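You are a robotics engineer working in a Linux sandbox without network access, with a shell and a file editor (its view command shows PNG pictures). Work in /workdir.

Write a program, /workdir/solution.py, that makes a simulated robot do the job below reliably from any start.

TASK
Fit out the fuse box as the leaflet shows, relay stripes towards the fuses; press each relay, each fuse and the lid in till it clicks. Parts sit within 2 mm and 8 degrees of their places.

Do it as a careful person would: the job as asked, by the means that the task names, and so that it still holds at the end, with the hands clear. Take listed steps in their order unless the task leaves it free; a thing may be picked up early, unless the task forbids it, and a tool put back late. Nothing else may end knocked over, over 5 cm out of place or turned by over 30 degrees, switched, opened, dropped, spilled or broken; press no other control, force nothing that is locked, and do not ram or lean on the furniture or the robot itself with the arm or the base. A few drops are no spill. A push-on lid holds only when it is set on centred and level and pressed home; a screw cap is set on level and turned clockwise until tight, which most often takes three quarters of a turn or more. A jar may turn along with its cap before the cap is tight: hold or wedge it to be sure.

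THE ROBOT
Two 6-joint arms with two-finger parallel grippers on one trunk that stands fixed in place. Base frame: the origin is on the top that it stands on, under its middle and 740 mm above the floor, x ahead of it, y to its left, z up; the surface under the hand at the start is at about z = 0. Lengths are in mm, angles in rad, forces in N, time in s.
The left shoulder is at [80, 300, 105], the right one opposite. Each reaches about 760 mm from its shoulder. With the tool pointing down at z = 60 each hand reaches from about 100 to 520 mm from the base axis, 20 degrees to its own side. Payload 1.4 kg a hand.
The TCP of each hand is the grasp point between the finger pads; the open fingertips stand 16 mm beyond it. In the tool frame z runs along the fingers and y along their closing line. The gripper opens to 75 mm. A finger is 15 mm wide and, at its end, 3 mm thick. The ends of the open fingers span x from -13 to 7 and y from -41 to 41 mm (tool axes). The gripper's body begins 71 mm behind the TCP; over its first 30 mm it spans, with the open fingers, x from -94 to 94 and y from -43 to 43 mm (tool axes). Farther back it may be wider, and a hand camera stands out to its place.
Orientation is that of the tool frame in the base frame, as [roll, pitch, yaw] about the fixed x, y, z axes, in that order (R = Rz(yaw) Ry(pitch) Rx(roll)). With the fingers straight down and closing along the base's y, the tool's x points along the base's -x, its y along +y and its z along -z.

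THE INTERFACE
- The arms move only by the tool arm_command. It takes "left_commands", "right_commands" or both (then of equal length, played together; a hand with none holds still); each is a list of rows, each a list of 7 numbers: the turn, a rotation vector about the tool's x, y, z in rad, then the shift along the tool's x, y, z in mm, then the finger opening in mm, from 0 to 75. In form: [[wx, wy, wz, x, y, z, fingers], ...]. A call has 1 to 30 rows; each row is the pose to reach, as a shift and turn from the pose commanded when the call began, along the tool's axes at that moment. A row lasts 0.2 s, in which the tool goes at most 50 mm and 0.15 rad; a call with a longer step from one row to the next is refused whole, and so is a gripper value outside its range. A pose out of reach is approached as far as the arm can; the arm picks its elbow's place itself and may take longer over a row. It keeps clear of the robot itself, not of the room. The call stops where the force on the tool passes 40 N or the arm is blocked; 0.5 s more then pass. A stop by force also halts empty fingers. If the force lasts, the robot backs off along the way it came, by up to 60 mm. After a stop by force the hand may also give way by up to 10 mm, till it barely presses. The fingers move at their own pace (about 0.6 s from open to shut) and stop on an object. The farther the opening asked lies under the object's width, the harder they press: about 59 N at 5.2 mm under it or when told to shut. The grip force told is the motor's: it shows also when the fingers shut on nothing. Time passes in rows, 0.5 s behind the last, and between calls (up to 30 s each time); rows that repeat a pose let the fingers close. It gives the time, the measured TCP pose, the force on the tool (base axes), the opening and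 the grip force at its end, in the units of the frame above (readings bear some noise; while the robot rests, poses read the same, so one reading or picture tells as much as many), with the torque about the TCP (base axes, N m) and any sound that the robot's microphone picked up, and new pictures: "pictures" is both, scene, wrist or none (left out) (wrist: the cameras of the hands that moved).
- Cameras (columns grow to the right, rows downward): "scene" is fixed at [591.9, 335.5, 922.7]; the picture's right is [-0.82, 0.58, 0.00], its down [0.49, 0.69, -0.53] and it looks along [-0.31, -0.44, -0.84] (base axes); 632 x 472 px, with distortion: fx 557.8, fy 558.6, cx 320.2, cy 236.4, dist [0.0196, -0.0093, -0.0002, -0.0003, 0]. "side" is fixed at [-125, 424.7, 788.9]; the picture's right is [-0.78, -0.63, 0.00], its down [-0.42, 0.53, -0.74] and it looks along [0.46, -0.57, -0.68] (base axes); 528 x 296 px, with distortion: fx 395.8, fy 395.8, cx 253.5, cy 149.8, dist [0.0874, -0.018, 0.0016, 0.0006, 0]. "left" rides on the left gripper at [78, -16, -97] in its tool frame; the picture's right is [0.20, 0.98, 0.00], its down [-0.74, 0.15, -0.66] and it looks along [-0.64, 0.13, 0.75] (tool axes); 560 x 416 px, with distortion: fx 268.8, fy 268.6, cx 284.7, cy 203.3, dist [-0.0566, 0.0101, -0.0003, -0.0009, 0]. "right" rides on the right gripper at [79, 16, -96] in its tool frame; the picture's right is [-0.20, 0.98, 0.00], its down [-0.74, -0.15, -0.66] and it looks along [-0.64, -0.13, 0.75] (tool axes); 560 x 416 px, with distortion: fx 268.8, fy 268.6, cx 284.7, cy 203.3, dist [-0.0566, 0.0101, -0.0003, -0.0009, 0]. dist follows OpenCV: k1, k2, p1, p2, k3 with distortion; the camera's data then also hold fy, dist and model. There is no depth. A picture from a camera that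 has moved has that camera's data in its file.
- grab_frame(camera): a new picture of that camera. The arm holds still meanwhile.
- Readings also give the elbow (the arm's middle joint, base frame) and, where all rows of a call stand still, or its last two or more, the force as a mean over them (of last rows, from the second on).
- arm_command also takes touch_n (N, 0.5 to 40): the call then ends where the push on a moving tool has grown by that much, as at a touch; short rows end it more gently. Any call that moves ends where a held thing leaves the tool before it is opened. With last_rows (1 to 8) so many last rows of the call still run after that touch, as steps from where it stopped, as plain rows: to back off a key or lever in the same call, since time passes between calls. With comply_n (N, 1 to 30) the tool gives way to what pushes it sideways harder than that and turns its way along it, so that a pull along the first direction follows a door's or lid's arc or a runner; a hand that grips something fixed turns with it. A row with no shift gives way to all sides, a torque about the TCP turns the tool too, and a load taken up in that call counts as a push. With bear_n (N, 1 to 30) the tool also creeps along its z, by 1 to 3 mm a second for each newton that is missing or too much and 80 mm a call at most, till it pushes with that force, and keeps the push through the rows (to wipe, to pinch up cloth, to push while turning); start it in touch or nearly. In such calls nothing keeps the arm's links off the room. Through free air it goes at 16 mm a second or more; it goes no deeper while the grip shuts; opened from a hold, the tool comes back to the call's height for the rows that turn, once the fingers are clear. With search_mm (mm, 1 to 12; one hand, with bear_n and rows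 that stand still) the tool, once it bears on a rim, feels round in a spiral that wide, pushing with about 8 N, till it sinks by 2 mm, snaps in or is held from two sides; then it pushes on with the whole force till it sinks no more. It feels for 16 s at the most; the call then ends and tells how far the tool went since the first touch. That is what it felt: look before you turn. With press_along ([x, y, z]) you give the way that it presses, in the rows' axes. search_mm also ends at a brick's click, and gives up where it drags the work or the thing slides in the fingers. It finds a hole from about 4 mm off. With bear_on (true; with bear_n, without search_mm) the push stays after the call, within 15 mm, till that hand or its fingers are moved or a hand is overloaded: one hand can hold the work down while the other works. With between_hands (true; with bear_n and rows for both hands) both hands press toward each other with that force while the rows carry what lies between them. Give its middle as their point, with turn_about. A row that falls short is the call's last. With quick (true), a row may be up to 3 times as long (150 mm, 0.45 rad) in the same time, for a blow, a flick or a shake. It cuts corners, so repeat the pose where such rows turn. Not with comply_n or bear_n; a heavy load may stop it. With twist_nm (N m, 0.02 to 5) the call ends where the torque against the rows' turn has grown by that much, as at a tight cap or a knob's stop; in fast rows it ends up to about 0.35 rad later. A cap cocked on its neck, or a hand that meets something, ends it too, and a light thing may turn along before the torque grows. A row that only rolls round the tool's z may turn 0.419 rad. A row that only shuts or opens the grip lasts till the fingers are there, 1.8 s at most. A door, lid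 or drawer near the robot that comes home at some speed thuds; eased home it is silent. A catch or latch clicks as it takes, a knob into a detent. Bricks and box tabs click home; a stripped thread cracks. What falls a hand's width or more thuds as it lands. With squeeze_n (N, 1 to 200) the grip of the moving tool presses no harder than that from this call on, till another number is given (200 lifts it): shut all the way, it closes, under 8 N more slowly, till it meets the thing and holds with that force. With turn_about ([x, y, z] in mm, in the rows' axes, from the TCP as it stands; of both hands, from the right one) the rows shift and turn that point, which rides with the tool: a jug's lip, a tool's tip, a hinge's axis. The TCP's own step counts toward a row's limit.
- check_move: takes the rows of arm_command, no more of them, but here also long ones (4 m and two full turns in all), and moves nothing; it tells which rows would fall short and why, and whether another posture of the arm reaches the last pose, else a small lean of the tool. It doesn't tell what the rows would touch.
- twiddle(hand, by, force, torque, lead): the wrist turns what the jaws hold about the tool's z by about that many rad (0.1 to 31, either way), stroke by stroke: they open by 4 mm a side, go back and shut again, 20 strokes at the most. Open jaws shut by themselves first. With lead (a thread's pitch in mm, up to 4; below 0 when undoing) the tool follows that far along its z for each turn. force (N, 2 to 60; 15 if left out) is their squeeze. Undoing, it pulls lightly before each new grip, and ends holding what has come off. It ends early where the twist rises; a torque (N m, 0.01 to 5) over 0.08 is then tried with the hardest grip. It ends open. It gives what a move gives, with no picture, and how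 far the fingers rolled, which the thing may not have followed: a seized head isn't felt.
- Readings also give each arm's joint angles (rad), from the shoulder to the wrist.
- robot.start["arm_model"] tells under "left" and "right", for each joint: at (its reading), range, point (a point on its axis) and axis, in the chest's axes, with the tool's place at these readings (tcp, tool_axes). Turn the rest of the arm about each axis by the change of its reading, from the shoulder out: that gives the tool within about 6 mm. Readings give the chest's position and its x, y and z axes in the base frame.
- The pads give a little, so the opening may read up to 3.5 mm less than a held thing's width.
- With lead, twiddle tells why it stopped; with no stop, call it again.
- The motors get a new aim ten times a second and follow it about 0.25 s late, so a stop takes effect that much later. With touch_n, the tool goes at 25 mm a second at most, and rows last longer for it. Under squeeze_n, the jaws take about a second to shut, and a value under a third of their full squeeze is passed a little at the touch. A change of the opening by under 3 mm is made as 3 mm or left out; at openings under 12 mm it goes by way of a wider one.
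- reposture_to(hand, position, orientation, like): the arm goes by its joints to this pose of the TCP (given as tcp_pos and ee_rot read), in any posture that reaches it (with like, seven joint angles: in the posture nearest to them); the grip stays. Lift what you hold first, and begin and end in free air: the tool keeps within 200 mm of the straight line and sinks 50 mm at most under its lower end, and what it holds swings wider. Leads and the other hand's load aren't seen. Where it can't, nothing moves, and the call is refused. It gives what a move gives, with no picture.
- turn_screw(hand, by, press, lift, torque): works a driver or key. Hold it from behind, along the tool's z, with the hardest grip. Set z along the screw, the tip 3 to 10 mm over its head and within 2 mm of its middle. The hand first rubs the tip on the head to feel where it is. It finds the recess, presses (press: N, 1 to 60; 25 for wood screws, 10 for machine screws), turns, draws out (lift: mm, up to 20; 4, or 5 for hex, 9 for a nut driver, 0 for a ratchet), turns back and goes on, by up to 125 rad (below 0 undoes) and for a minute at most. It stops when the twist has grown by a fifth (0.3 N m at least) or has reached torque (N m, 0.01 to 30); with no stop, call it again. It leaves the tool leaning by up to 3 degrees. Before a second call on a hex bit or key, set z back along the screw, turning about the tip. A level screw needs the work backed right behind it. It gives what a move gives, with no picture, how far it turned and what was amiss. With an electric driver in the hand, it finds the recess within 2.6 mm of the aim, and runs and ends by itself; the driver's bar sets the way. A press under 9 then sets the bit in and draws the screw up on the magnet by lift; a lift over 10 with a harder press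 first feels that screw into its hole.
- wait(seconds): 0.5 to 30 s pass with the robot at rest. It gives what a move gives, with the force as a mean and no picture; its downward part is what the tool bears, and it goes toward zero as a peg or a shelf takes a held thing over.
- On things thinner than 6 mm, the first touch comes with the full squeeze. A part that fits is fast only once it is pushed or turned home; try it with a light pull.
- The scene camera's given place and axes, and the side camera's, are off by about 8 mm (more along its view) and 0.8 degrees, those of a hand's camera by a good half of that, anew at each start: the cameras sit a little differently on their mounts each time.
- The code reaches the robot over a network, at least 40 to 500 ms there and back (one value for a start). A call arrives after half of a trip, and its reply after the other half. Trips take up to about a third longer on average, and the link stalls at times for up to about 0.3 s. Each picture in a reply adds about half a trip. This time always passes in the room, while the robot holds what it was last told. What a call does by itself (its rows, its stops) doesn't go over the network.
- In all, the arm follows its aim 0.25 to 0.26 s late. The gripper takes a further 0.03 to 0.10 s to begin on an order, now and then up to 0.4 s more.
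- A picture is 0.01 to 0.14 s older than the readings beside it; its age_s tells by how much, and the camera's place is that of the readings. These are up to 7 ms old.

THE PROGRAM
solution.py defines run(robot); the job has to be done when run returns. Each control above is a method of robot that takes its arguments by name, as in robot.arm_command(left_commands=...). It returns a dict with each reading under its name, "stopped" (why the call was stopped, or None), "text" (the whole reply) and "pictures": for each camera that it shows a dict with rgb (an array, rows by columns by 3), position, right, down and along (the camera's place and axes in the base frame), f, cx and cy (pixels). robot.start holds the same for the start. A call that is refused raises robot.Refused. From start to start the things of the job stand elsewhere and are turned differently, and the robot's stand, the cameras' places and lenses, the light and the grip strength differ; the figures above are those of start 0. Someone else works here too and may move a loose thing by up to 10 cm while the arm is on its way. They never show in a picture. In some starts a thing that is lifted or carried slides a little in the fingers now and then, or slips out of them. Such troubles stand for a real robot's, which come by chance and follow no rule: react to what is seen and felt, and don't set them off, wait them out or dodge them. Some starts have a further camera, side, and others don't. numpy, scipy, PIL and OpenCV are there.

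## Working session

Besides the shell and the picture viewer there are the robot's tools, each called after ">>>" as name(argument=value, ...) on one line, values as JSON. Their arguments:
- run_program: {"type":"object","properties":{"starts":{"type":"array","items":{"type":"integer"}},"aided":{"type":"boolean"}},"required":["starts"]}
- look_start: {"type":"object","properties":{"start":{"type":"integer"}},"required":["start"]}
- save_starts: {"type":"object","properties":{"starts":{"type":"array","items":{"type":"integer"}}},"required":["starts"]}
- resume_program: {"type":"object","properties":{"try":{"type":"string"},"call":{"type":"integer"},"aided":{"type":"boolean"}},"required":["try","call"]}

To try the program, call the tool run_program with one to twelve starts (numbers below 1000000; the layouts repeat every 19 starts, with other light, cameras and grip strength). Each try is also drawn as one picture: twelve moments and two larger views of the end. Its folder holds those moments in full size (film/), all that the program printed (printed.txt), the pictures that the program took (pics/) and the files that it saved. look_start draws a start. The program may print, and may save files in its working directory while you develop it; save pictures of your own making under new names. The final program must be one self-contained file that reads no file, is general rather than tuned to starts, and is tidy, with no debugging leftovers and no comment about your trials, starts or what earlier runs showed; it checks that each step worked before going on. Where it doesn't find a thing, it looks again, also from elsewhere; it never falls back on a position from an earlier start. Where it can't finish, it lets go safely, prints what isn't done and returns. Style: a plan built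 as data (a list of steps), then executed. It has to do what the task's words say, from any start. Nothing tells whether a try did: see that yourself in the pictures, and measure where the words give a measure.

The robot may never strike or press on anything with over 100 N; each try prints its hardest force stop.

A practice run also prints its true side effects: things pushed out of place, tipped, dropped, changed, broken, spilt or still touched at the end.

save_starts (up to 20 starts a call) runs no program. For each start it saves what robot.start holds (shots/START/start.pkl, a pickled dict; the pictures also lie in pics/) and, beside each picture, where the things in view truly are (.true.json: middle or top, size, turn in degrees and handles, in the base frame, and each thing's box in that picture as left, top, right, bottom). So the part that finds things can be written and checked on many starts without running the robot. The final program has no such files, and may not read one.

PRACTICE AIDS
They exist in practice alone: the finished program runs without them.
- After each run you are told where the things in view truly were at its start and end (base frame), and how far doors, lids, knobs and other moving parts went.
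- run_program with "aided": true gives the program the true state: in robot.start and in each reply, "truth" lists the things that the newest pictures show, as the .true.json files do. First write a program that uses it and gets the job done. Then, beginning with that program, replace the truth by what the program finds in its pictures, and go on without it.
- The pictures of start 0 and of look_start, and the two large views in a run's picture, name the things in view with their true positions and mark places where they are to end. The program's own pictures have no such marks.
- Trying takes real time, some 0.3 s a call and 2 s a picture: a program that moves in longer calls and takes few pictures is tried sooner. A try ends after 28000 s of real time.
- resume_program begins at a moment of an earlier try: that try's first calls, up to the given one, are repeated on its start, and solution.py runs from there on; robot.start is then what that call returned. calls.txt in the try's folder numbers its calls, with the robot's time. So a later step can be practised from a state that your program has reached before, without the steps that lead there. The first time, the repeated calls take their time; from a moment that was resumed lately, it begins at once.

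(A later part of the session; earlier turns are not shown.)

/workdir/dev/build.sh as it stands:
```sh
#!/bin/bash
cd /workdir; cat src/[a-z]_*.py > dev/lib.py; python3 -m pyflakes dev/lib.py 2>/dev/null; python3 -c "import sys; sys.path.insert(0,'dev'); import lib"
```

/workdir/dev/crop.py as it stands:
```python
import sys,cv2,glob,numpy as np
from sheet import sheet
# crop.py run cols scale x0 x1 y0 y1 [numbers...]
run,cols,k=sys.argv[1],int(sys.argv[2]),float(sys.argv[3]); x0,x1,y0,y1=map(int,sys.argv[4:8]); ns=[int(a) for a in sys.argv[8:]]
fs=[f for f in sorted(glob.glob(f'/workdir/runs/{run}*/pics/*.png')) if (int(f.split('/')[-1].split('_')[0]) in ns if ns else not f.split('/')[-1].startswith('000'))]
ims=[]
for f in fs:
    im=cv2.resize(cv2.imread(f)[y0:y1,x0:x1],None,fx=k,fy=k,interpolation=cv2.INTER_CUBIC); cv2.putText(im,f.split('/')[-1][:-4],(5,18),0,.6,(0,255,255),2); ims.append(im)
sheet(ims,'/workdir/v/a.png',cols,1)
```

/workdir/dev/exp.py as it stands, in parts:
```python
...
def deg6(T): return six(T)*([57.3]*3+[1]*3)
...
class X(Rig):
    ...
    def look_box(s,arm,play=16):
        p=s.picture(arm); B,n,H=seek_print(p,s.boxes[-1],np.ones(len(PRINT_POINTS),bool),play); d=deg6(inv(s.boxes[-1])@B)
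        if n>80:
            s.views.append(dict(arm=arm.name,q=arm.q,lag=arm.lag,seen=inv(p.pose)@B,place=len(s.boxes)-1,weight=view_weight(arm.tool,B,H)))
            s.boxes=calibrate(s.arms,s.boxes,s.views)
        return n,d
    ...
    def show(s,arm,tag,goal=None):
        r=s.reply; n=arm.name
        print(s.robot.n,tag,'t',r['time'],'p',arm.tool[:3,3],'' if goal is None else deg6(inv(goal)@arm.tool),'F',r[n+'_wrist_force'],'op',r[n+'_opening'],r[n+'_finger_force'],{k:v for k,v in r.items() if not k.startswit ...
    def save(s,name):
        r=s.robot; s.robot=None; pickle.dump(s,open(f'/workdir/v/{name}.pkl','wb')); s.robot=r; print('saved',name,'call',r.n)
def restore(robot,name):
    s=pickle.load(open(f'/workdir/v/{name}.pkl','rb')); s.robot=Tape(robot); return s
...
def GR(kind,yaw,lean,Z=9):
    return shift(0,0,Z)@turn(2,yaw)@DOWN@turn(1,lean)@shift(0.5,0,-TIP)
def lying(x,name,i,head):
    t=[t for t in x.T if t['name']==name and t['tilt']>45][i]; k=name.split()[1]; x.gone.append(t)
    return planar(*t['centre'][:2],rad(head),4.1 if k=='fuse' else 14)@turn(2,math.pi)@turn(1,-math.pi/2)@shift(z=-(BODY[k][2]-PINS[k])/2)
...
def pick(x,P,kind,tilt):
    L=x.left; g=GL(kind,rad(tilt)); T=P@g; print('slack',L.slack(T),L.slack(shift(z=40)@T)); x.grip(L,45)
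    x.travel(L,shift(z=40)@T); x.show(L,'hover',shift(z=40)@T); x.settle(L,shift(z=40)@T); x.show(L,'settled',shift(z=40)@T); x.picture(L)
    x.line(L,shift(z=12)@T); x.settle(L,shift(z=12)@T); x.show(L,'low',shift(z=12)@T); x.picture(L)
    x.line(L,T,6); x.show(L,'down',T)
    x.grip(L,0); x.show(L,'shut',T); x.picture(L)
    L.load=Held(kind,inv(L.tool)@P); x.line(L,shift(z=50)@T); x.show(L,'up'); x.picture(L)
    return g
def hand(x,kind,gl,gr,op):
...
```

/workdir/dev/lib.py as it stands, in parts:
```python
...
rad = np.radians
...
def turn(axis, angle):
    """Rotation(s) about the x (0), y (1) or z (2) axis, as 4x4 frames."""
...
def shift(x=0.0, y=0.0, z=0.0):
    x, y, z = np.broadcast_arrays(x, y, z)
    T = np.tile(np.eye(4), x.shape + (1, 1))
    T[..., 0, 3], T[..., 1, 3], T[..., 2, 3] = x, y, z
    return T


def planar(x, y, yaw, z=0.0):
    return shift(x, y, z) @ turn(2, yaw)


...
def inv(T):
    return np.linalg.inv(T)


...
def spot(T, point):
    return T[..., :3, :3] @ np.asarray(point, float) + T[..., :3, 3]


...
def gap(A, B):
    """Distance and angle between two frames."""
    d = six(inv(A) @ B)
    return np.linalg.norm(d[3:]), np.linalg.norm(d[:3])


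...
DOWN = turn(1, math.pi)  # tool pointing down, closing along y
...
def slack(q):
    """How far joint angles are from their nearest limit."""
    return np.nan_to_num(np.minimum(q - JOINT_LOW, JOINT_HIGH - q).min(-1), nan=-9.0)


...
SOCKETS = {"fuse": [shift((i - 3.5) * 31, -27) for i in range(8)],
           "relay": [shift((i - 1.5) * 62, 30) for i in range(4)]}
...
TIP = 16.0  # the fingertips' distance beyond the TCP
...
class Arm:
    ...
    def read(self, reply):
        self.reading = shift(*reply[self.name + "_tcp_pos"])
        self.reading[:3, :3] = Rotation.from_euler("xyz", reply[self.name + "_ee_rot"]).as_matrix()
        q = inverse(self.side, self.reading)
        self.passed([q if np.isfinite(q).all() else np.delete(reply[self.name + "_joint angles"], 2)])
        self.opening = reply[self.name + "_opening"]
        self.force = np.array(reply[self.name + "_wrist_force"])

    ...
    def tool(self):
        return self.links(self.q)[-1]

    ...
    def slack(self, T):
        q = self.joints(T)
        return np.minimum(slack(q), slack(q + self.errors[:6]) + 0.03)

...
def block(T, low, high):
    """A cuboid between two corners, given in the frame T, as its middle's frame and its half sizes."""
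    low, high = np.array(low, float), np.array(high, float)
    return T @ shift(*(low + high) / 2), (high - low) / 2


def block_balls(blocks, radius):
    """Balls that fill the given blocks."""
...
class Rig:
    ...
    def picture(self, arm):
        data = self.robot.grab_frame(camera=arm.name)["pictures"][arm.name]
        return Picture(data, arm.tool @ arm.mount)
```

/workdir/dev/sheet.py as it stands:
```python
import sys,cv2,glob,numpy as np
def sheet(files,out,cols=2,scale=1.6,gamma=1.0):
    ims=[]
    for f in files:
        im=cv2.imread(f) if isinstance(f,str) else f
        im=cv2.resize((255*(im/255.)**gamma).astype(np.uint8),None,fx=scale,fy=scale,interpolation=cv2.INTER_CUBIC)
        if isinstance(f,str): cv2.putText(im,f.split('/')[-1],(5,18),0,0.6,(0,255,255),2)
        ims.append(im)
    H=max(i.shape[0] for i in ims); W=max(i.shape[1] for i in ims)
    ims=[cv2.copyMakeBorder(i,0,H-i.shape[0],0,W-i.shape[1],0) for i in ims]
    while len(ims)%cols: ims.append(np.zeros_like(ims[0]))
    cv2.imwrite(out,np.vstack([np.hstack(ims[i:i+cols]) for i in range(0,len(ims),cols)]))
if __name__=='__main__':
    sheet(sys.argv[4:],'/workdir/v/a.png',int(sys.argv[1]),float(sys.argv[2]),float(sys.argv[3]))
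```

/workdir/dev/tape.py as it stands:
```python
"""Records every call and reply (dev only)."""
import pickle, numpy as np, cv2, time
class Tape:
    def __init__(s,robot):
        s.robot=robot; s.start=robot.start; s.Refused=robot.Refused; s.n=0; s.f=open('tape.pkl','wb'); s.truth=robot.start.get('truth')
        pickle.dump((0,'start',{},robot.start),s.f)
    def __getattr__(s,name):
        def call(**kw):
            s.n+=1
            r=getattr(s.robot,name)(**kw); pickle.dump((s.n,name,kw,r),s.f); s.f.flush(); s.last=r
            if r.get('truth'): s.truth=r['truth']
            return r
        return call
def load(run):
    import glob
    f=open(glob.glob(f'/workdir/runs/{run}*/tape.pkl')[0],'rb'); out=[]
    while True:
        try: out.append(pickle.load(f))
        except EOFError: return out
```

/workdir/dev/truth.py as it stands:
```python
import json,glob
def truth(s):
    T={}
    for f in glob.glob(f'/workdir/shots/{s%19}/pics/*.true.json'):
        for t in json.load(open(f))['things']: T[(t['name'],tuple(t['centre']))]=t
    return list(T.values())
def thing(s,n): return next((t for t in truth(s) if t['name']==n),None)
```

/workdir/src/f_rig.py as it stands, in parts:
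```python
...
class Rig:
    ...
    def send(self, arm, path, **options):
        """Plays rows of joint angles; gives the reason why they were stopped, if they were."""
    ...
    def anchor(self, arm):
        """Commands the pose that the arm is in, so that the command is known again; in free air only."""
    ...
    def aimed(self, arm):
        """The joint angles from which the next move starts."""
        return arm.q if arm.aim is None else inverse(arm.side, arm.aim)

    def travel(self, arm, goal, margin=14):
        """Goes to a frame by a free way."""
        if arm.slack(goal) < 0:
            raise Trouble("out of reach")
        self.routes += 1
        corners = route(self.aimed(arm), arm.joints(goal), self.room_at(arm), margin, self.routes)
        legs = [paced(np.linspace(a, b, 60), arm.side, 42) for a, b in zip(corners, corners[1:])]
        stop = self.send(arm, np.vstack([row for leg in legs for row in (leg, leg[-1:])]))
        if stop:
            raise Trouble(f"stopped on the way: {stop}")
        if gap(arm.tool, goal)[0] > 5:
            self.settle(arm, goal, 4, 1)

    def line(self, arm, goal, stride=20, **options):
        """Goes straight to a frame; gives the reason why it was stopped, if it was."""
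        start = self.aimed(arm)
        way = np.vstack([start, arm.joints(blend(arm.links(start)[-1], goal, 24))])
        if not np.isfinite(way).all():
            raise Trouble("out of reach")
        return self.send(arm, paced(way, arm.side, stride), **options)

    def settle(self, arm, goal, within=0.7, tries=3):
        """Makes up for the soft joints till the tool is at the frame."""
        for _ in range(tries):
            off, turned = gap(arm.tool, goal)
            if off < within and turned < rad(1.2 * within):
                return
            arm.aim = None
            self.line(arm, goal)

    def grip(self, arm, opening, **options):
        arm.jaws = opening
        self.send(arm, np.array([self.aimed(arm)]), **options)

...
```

View /workdir/v/a.png

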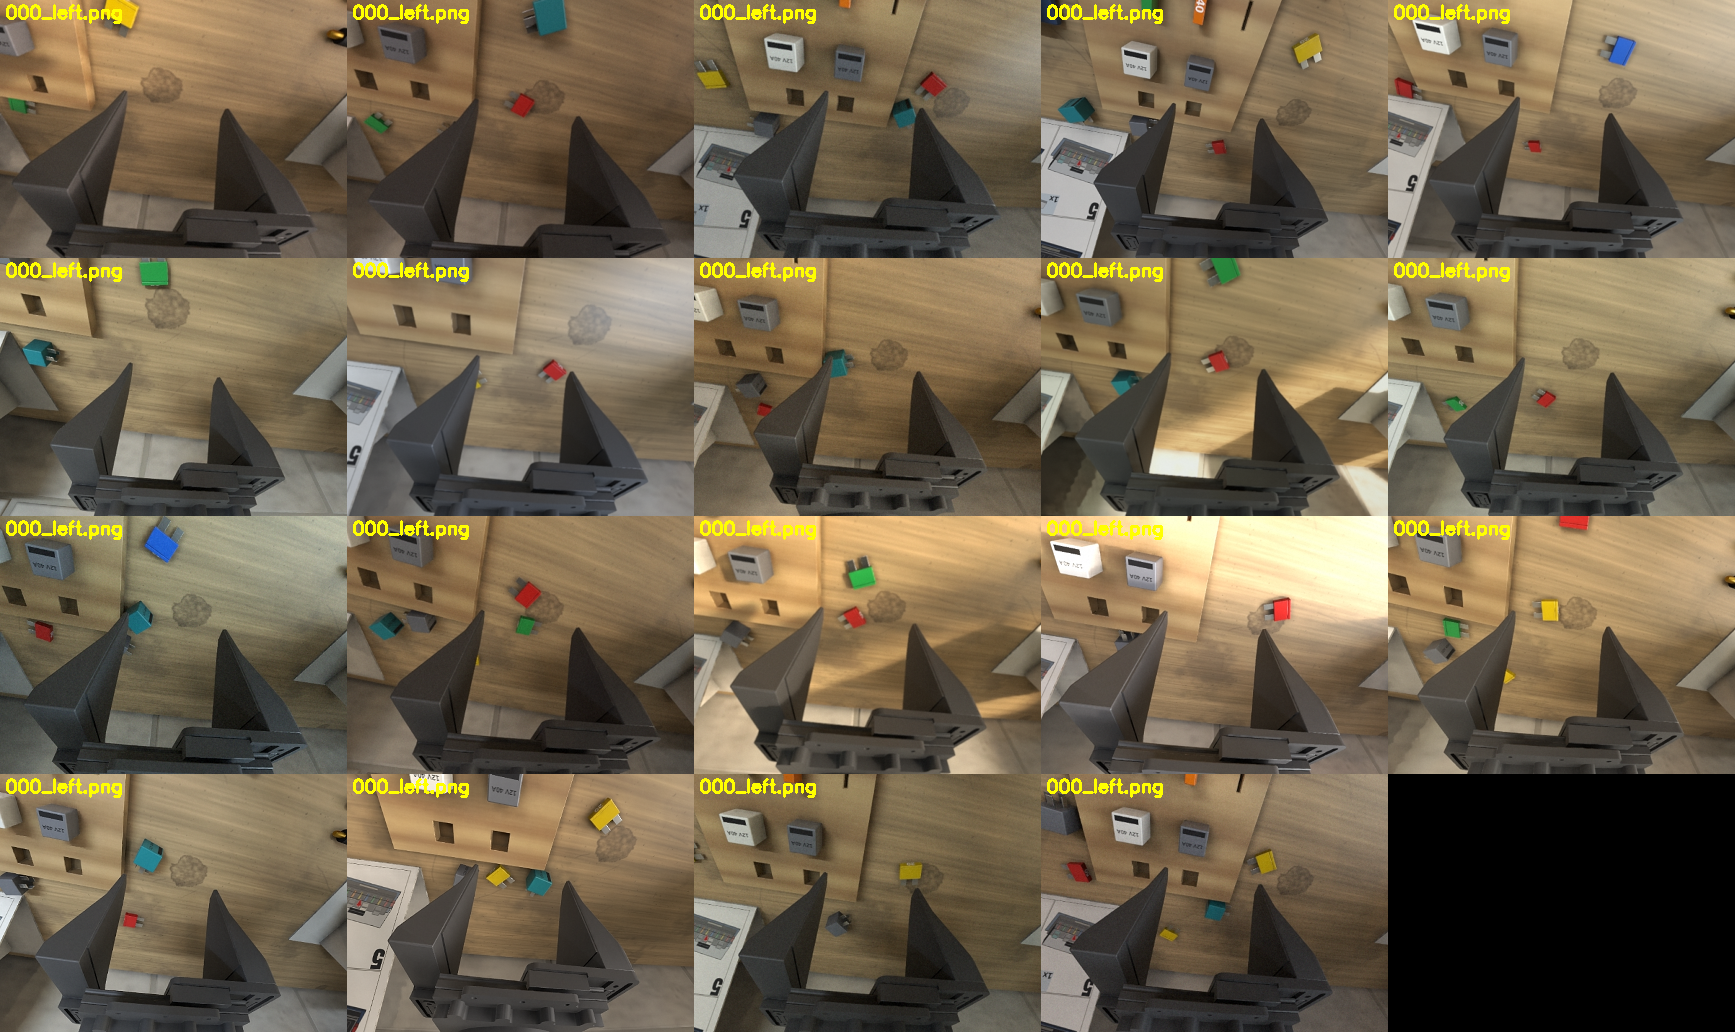

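```bash
cd /workdir; python3 - <<'E'
import sys; sys.path.insert(0,'dev')
import truth,collections
D=collections.defaultdict(list)
for s in range(19):
    for t in truth.truth(s):
        if not t['name'].endswith(('fuse','relay')): D[t['name']].append((s,t['centre'],t['size'],t['yaw'],t.get('handles')))
for k,v in D.items():
    if k not in('fuse box','fuse and relay board','lid board'): print(k,len(v),v[:3])
E
python3 - <<'E'
s=open('/workdir/src/f_rig.py').read()
s=s.replace('''        self.routes += 1
''','''        if arm.aim is None:
            self.anchor(arm)
        self.routes += 1
''').replace('''        if gap(arm.tool, goal)[0] > 5:
            self.settle(arm, goal, 4, 1)
''','')
a=s.index('    def settle'); b=s.index('    def grip')
s=s[:a]+'''    def settle(self, arm, goal, within=1.0, tries=3):
        """Makes up for the joints' friction till the tool is at the frame; gives the shift that it took."""
        trim = np.zeros(3)
        for _ in range(tries):
            miss = goal[:3, 3] - arm.tool[:3, 3]
            if np.linalg.norm(miss) < within:
                break
            trim += 0.6 * miss
            self.line(arm, shift(*trim) @ goal)
        return trim

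'''+s[b:]
open('/workdir/src/f_rig.py','w').write(s)
E
dev/build.sh
cat > solution.py <<'E'
import sys; sys.path.insert(0,'/workdir/dev')
from exp import *
def run(robot):
    x=restore(robot,'s3_cal'); L,R=x.arms; x.anchor(L); x.anchor(R); show=x.show; x.show=lambda *a:None
    P=lying(x,'teal relay',0,202)
    gl=pick(x,P,'relay',-10)
    S=x.boxes[-1]@SOCKETS['relay'][3]@turn(2,math.pi)
    best=max(((min(R.slack(S@GR('relay',rad(y),rad(l))),R.slack(shift(z=50)@S@GR('relay',rad(y),rad(l))),.2)-abs(l)/1000,y,l) for y in (90,-90) for l in (-10,0,10,20))); print(best)
    gr=GR('relay',rad(best[1]),rad(best[2]),11)
    hand(x,'relay',gl,gr,44); del x.show
    T=S@inv(R.load.T); x.travel(R,shift(z=35)@T); print(x.look_box(R))
    x.save('s3_relay')
    rng=np.random.default_rng(0); C=[]
    for k in range(10):
        x.line(R,shift(*rng.normal(size=3)*2)@shift(z=24)@T); t=[t for t in x.reply['truth'] if t['name']=='teal relay'][0]
        C.append(spot(inv(R.tool@R.load.T)@x.boxes[-1]@inv(planar(310,-40,-math.pi/2,50)),t['centre']))
    print(np.mean(C,0),np.std(C,0),t); R.load.T=R.load.T@shift(*np.mean(C,0)-[0,0,7.5])
    tip=lambda: deg6(inv(S)@R.tool@R.load.T@shift(z=-11))
    for d in ((0,0),(.8,0),(-.8,0),(0,.8),(0,-.8),(1.5,0),(-1.5,0),(0,1.5),(0,-1.5),(1,1),(-1,-1),(.3,0)):
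        at=lambda *v: S@shift(*v)@shift(*d,11)@inv(R.load.T)
        x.line(R,at(0,0,6)); x.line(R,at(0,0,1.5),2); a=tip(); x.line(R,at(0,0,-6),2); print(d,a,tip(),R.force)
    x.line(R,at(0,0,6)); x.look_box(R);x.line(R,at(0,0,-6),2); print(tip())
    st=x.send(R,np.array([x.aimed(R)]*8),bear_n=25,press_along=(R.tool[:3,:3].T@[0,0,-1]).tolist()); print(tip(),st,x.reply.get('heard'),R.force,x.reply.get('right_mean force'),x.reply['time']); x.look_box(R)
    x.grip(R,40); x.line(R,shift(z=50)@R.tool);  print(x.look_box(R)); R.load=None; x.anchor(R); x.save('s3_relay2')
E
```

```text
clear lid 19 [(0, [309.0, -490.0, 40.0], [270.0, 120.0, 62.0], 156.0, None), (1, [309.0, -408.0, 40.0], [270.0, 120.0, 62.0], 153.0, None), (2, [309.0, -302.0, 40.0], [270.0, 120.0, 62.0], 162.0, None)]
black plug 1 [(0, [327.0, 467.0, 8.0], [16.0, 16.0, 50.0], 0.0, None)]
red plug 1 [(1, [257.0, 472.0, 8.0], [16.0, 16.0, 50.0], 0.0, None)]
fuse box leaflet 1 [(5, [563.0, -148.0, 133.0], [420.0, 193.0, 265.0], -85.0, None)]
```

>>> resume_program(try="009_start3", call=41, aided=true)

```text
start 3: the program ran to its end; ended at 212 s after 102 calls; force stops 0; side effects: none; picture: runs/015_start3/film.png
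truly, at the start (base frame, mm): fuse box middle [310.0, -40.0, 25.0], turned -90.0 degrees; red fuse middle [165.0, 37.0, 4.0], turned 107.0 degrees; yellow fuse middle [272.0, 366.0, 4.0], turned 89.0 degrees; green fuse middle [462.0, 20.0, 4.0], turned 24.0 degrees; blue fuse middle [170.0, 380.0, 4.0], turned 174.0 degrees; yellow fuse middle [342.0, 396.0, 4.0], turned 48.0 degrees; orange fuse middle [324.0, 262.0, 24.0], turned 90.0 degrees; green fuse middle [324.0, 217.0, 24.0], turned 90.0 degrees; red fuse middle [534.0, 325.0, 4.0], turned -63.0 degrees; grey relay middle [387.0, 272.0, 28.0], turned 90.0 degrees; white relay middle [387.0, 208.0, 28.0], turned 90.0 degrees; grey relay middle [497.0, 203.0, 14.0], turned 96.0 degrees; teal relay middle [498.0, 104.0, 14.0], turned 22.0 degrees; clear lid middle [312.0, -367.0, 40.0], turned 142.0 degrees; fuse and relay board middle [354.0, 240.0, 10.0], turned -90.0 degrees; lid board middle [348.0, -324.0, 5.0], turned -90.0 degrees
truly, at the end (base frame, mm): fuse box middle [310.0, -40.0, 25.0], turned -90.0 degrees; red fuse middle [165.0, 37.0, 4.0], turned 107.0 degrees; yellow fuse middle [272.0, 366.0, 4.0], turned 89.0 degrees; green fuse middle [462.0, 20.0, 4.0], turned 24.0 degrees; blue fuse middle [170.0, 380.0, 4.0], turned 174.0 degrees; yellow fuse middle [342.0, 396.0, 4.0], turned 48.0 degrees; orange fuse middle [324.0, 262.0, 24.0], turned 90.0 degrees; green fuse middle [324.0, 217.0, 24.0], turned 90.0 degrees; red fuse middle [534.0, 325.0, 4.0], turned -63.0 degrees; grey relay middle [387.0, 272.0, 28.0], turned 90.0 degrees; white relay middle [387.0, 208.0, 28.0], turned 90.0 degrees; grey relay middle [497.0, 203.0, 14.0], turned 96.0 degrees; teal relay middle [340.0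, -133.0, 58.0], turned 90.0 degrees; clear lid middle [312.0, -367.0, 40.0], turned 142.0 degrees; lid board middle [348.0, -324.0, 5.0], turned -90.0 degrees; fuse and relay board middle [354.0, 240.0, 10.0], turned -90.0 degrees
slack 0.30595826946195603 0.12162725036102962
(0.19, -90, -10)
meet 0.5568509624052922 [317.5 -38.7 152.2]
(193, array([ 0.1,  0. , -0.2,  0.3,  0.5, -0.2]))
saved s3_relay call 47
[-3.7 -2.3  6. ] [0.8 0.5 0.3] {'name': 'teal relay', 'centre': [341.0, -138.0, 78.0], 'size': [28.0, 28.0, 37.0], 'yaw': 89.0, 'tilt': 1, 'foot_top_z': [59.0, 97.0]}
(0, 0) [ 0.   0.  -0.  -0.2  0.4  3.1] [-0.1 -0.2 -0.   0.4  0.6 -2.5] [ 0.3 -0.4  3.1]
(0.8, 0) [ 0.  -0.2  0.1  1.3  0.4  3.1] [-0.2 -0.   0.1  0.3  0.3 -2.3] [-0.3  1.2  1.8]
(-0.8, 0) [ 0.   0.  -0.1 -1.  -0.3  3. ] [-0.2 -0.1  0.  -1.1  1.1 -0.2] [2.2 1.2 4.6]
(0, 0.8) [-0.1 -0.1  0.   0.2  1.3  3.1] [-0.5 -0.2  0.  -0.   0.2 -2.4] [0.  0.  2.8]
(0, -0.8) [-0.2  0.  -0.1 -0.5 -1.1  2.3] [-0.1  0.  -0.1 -0.4 -0.3 -2.5] [0.1 0.4 2.9]
(1.5, 0) [-0.1  0.   0.1  1.3  0.1  3. ] [-0.1  0.1  0.   0.6  0.7 -0.8] [ 1.1 -0.1  2.9]
(-1.5, 0) [ 0.1  0.2 -0.2 -1.8  0.   1.1] [ 0.1  0.2 -0.2 -2.1  0.5 -0.2] [4.1 3.1 5.7]
(0, 1.5) [ 0.2  0.2 -0.1 -0.7  1.9  1. ] [-0.3 -0.1  0.  -0.6  1.9 -0.3] [0.7 0.8 3.4]
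(0, -1.5) [-0.2  0.  -0.1 -0.3 -1.7  2.6] [-0.3  0.  -0.1 -0.5 -1.8 -0.3] [ 0.3 -0.8  4.6]
(1, 1) [ 0.   0.1 -0.1  1.1  0.8  2.1] [-0.2  0.1  0.   0.4  0.4 -2.5] [0.  0.7 3.3]
(-1, -1) [-0.2  0.  -0.2 -1.1 -1.6  3.2] [-0.4 -0.1 -0.2 -0.7 -2.  -0.1] [0.8 0.8 4.3]
(0.3, 0) [-0.1  0.1 -0.1 -0.4  0.2  2.3] [-0.1 -0.  -0.1  0.2  0.1 -2.2] [ 0.9 -0.2  2.2]
[-0.1  0.  -0.1  0.1 -0.2 -2.5]
[ -1.2  -0.7  -0.1   0.1  -0.2 -12.4] None snap [ 0.2 -0.6 18.9] [0.96, 0.4, 15.67] 206.6
(191, array([-0. ,  0.1,  0.1, -0.8, -0.3,  0.7]))
saved s3_relay2 call 102
```

```bash
cd /workdir
cat > solution.py <<'E'
import sys; sys.path.insert(0,'/workdir/dev')
from exp import *
class Lid:
    def __init__(s,T): s.T=T
    def balls(s): return block_balls([block(s.T,[-135,-60,0],[135,60,50])],25)
def run(robot):
    x=restore(robot,'s3_relay2'); L,R=x.arms
    t=[t for t in x.T if t['name']=='clear lid'][0]; P=planar(*t['centre'][:2],rad(t['yaw']),9); S=x.boxes[-1]
    opts=[]
    for y in (0,180):
      for f in (0,180):
        for l in range(-20,31,5):
            g=shift(z=52)@turn(2,rad(y))@DOWN@turn(1,rad(l))@shift(.5,0,-TIP); S2=S@turn(2,rad(f))@shift(z=-12)
            opts.append((min([R.slack(shift(z=z)@A@g) for A,z in ((P,0),(P,90),(S2,0),(S2,50))]+[.15])-abs(l)/1000,y,f,l,g,S2))
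    o=max(opts,key=lambda o:o[0]); print(o[:4]); g,S2=o[4:]
    x.grip(R,75); x.travel(R,shift(z=90)@P@g); x.picture(R); x.line(R,shift(z=35)@P@g); x.picture(R)
    x.grip(R,40); x.line(R,P@g,8); x.settle(R,P@g); x.show(R,'at',P@g); x.picture(R); x.grip(R,0); x.show(R,'shut',P@g); x.picture(R); x.gone.append(t)
    R.load=Lid(inv(R.tool)@P); x.line(R,shift(z=70)@P@g); x.show(R,'up',shift(z=70)@P@g); x.picture(R)
    T=S2@inv(R.load.T); x.travel(R,shift(z=55)@T,10); x.show(R,'over',shift(z=55)@T); x.picture(R); x.robot.grab_frame(camera='scene'); print([t for t in x.robot.truth if t['name']=='clear lid'])
    x.save('s3_lid')
    x.line(R,shift(z=18)@T,8); x.settle(R,shift(z=18)@T); x.show(R,'low',T); x.picture(R); print([t for t in x.robot.truth if t['name']=='clear lid'])
    for n in (8,25):
        st=x.send(R,np.array([x.aimed(R)]*10),bear_n=n,press_along=(R.tool[:3,:3].T@[0,0,-1]).tolist()); x.show(R,'bear',T); x.picture(R); print([t for t in x.robot.truth if t['name']=='clear lid'])
    x.grip(R,40); x.line(R,shift(z=60)@R.tool); x.picture(R);x.robot.grab_frame(camera='scene'); print([t for t in x.robot.truth if t['name']=='clear lid'])
E
tail -1 runs/015_start3/calls.txt
```

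```text
143 211.7 s reposture_to
```

>>> resume_program(try="015_start3", call=143, aided=true)

```text
start 3: the program crashed; ended at 230 s after 16 calls; force stops 0; side effects: fuse lid is still touched; picture: runs/016_start3/film.png
truly, at the start (base frame, mm): fuse box middle [310.0, -40.0, 25.0], turned -90.0 degrees; red fuse middle [165.0, 37.0, 4.0], turned 107.0 degrees; yellow fuse middle [272.0, 366.0, 4.0], turned 89.0 degrees; green fuse middle [462.0, 20.0, 4.0], turned 24.0 degrees; blue fuse middle [170.0, 380.0, 4.0], turned 174.0 degrees; yellow fuse middle [342.0, 396.0, 4.0], turned 48.0 degrees; orange fuse middle [324.0, 262.0, 24.0], turned 90.0 degrees; green fuse middle [324.0, 217.0, 24.0], turned 90.0 degrees; red fuse middle [534.0, 325.0, 4.0], turned -63.0 degrees; grey relay middle [387.0, 272.0, 28.0], turned 90.0 degrees; white relay middle [387.0, 208.0, 28.0], turned 90.0 degrees; grey relay middle [497.0, 203.0, 14.0], turned 96.0 degrees; teal relay middle [498.0, 104.0, 14.0], turned 22.0 degrees; clear lid middle [312.0, -367.0, 40.0], turned 142.0 degrees; fuse and relay board middle [354.0, 240.0, 10.0], turned -90.0 degrees; lid board middle [348.0, -324.0, 5.0], turned -90.0 degrees
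truly, at the end (base frame, mm): fuse box middle [310.0, -40.0, 25.0], turned -90.0 degrees; red fuse middle [165.0, 37.0, 4.0], turned 107.0 degrees; yellow fuse middle [272.0, 366.0, 4.0], turned 89.0 degrees; green fuse middle [462.0, 20.0, 4.0], turned 24.0 degrees; blue fuse middle [170.0, 380.0, 4.0], turned 174.0 degrees; yellow fuse middle [342.0, 396.0, 4.0], turned 48.0 degrees; orange fuse middle [324.0, 262.0, 24.0], turned 90.0 degrees; green fuse middle [324.0, 217.0, 24.0], turned 90.0 degrees; red fuse middle [534.0, 325.0, 4.0], turned -63.0 degrees; grey relay middle [387.0, 272.0, 28.0], turned 90.0 degrees; white relay middle [387.0, 208.0, 28.0], turned 90.0 degrees; grey relay middle [497.0, 203.0, 14.0], turned 96.0 degrees; teal relay middle [340.0, -133.0, 58.0], turned 90.0 degrees; clear lid middle [309.0, -41.0, 120.0], turned -91.0 degrees; fuse and relay board middle [354.0, 240.0, 10.0], turned -90.0 degrees; lid board middle [348.0, -324.0, 5.0], turned -90.0 degrees
(0.13999999999999999, 180, 0, -10)
8 at t 221.1 p [ 308.9 -365.    76.7] [ 0.1 -0.   0.2  0.4 -0.3 -0.1] F [0.1, -0.4, 0.6] op 40.0 0.0 {"right joints allow a turn about the tool's z of": [1.745, -2.618]}
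10 shut t 222.5 p [ 309.2 -364.9   76.5] [ 0.1 -0.1  0.2  0.3 -0.1  0.1] F [-0.6, -0.6, 0.1] op 13.5 51.7 {"right joints allow a turn about the tool's z of": [1.745, -2.618]}
12 up t 224.4 p [ 307.5 -364.3  141.1] [ 0.5  0.9  0.   2.8 -0.7  5.2] F [0.1, 0.6, -3.3] op 13.5 52.2 {"right joints allow a turn about the tool's z of": [1.745, -2.618]}
14 over t 229.2 p [310.3 -45.1 157.3] [-0.6  0.6  0.2  1.4  0.9  3. ] F [-4.7, -5.7, -5.0] op 13.5 51.6 {"right joints allow a turn about the tool's z of": [2.967, -1.222]}
[{'name': 'clear lid', 'centre': [309.0, -41.0, 120.0], 'size': [270.0, 120.0, 62.0], 'yaw': -91.0, 'tilt': 1, 'foot_top_z': [86.0, 153.0]}]
Traceback (most recent call last):
  File "solution.py", line 20, in run
    x.save('s3_lid')
    ~~~~~~^^^^^^^^^^
  File "/workdir/dev/exp.py", line 42, in save
    r=s.robot; s.robot=None; pickle.dump(s,open(f'/workdir/v/{name}.pkl','wb')); s.robot=r; print('saved',name,'call',r.n)
                             ~~~~~~~~~~~^^^^^^^^^^^^^^^^^^^^^^^^^^^^^^^^^^^^^^^
_pickle.PicklingError: Can't pickle <class '<run_path>.Lid'>: import of module '<run_path>' failed
```

```bash
cd /workdir; sed -i "/x.save('s3_lid')/d" solution.py
python3 - <<'E'
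s=open('/workdir/solution.py').read()
s=s.replace("    x.line(R,shift(z=18)@T,8); x.settle(R,shift(z=18)@T);","    tt=[t for t in x.robot.truth if t['name']=='clear lid'][0]\n    x.line(R,shift(z=18)@T,8); x.settle(R,shift(z=18)@T);")
open('/workdir/solution.py','w').write(s)
E
```

```text
(no output)
```

>>> resume_program(try="015_start3", call=143, aided=true)

```text
start 3: the program ran to its end; ended at 245 s after 29 calls; force stops 0; side effects: none; picture: runs/017_start3/film.png
truly, at the start (base frame, mm): fuse box middle [310.0, -40.0, 25.0], turned -90.0 degrees; red fuse middle [165.0, 37.0, 4.0], turned 107.0 degrees; yellow fuse middle [272.0, 366.0, 4.0], turned 89.0 degrees; green fuse middle [462.0, 20.0, 4.0], turned 24.0 degrees; blue fuse middle [170.0, 380.0, 4.0], turned 174.0 degrees; yellow fuse middle [342.0, 396.0, 4.0], turned 48.0 degrees; orange fuse middle [324.0, 262.0, 24.0], turned 90.0 degrees; green fuse middle [324.0, 217.0, 24.0], turned 90.0 degrees; red fuse middle [534.0, 325.0, 4.0], turned -63.0 degrees; grey relay middle [387.0, 272.0, 28.0], turned 90.0 degrees; white relay middle [387.0, 208.0, 28.0], turned 90.0 degrees; grey relay middle [497.0, 203.0, 14.0], turned 96.0 degrees; teal relay middle [498.0, 104.0, 14.0], turned 22.0 degrees; clear lid middle [312.0, -367.0, 40.0], turned 142.0 degrees; fuse and relay board middle [354.0, 240.0, 10.0], turned -90.0 degrees; lid board middle [348.0, -324.0, 5.0], turned -90.0 degrees
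truly, at the end (base frame, mm): fuse box middle [310.0, -40.0, 25.0], turned -90.0 degrees; red fuse middle [165.0, 37.0, 4.0], turned 107.0 degrees; yellow fuse middle [272.0, 366.0, 4.0], turned 89.0 degrees; green fuse middle [462.0, 20.0, 4.0], turned 24.0 degrees; blue fuse middle [170.0, 380.0, 4.0], turned 174.0 degrees; yellow fuse middle [342.0, 396.0, 4.0], turned 48.0 degrees; orange fuse middle [324.0, 262.0, 24.0], turned 90.0 degrees; green fuse middle [324.0, 217.0, 24.0], turned 90.0 degrees; red fuse middle [534.0, 325.0, 4.0], turned -63.0 degrees; grey relay middle [387.0, 272.0, 28.0], turned 90.0 degrees; white relay middle [387.0, 208.0, 28.0], turned 90.0 degrees; grey relay middle [497.0, 203.0, 14.0], turned 96.0 degrees; teal relay middle [340.0, -133.0, 58.0], turned 90.0 degrees; clear lid middle [310.0, -40.0, 71.0], turned -90.0 degrees; fuse and relay board middle [354.0, 240.0, 10.0], turned -90.0 degrees; fuse box leaflet middle [631.0, -40.0, 133.0], turned -90.0 degrees
(0.13999999999999999, 180, 0, -10)
8 at t 221.2 p [ 309.  -365.    76.3] [-0.  -0.1  0.1  0.3 -0.3  0.3] F [0.0, -0.2, 0.1] op 40.0 0.1 {"right joints allow a turn about the tool's z of": [1.745, -2.618]}
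10 shut t 222.5 p [ 309.  -365.    76.2] [-0.  -0.1  0.2  0.4 -0.3  0.3] F [1.2, 0.0, 0.8] op 13.5 53.0 {"right joints allow a turn about the tool's z of": [1.745, -2.618]}
12 up t 224.4 p [ 307.  -364.1  141.3] [ 0.3  1.   0.1  3.3 -0.8  4.9] F [-2.1, 0.9, -6.1] op 13.5 52.3 {"right joints allow a turn about the tool's z of": [1.745, -2.618]}
14 over t 229.2 p [310.9 -44.5 157.3] [-0.5  0.5  0.4  0.7  0.5  2.9] F [-1.5, -2.0, -2.6] op 13.5 51.8 {"right joints allow a turn about the tool's z of": [2.967, -1.222]}
[{'name': 'clear lid', 'centre': [310.0, -41.0, 120.0], 'size': [270.0, 120.0, 62.0], 'yaw': -91.0, 'tilt': 1, 'foot_top_z': [86.0, 153.0]}]
20 low t 234.2 p [311.3 -44.8 124.1] [ -0.7   0.7   0.   -3.    0.3 -18.6] F [-2.0, -0.7, -3.5] op 13.5 52.4 {"right joints allow a turn about the tool's z of": [2.967, -1.222]}
[{'name': 'clear lid', 'centre': [309.0, -39.0, 87.0], 'size': [270.0, 120.0, 62.0], 'yaw': -90.0, 'tilt': 1, 'foot_top_z': [52.0, 121.0]}]
22 bear t 237.2 p [311.6 -44.5 109.7] [-0.2  0.2 -0.2 -0.7 -0.1 -4.4] F [0.7, -0.1, 3.3] op 13.5 51.8 {"right joints allow a turn about the tool's z of": [2.967, -1.222]}
[{'name': 'clear lid', 'centre': [310.0, -39.0, 73.0], 'size': [270.0, 120.0, 62.0], 'yaw': -90.0, 'tilt': 0, 'foot_top_z': [41.0, 105.0]}]
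24 bear t 240.1 p [310.8 -45.3 105.8] [ 1.4 -1.7 -0.4  0.8  0.6 -0.7] F [-1.0, -0.9, 19.1] op 13.5 52.2 {"right joints allow a turn about the tool's z of": [2.967, -1.222], 'heard': 'snap'}
[{'name': 'clear lid', 'centre': [310.0, -40.0, 71.0], 'size': [270.0, 120.0, 62.0], 'yaw': -90.0, 'tilt': 0, 'foot_top_z': [40.0, 102.0]}]
[{'name': 'clear lid', 'centre': [310.0, -40.0, 71.0], 'size': [270.0, 120.0, 62.0], 'yaw': -90.0, 'tilt': 0, 'foot_top_z': [40.0, 102.0]}]
```

```bash
cd /workdir; python3 dev/crop.py 017 3 1.05 0 560 0 416
```

```text
(no output)
```

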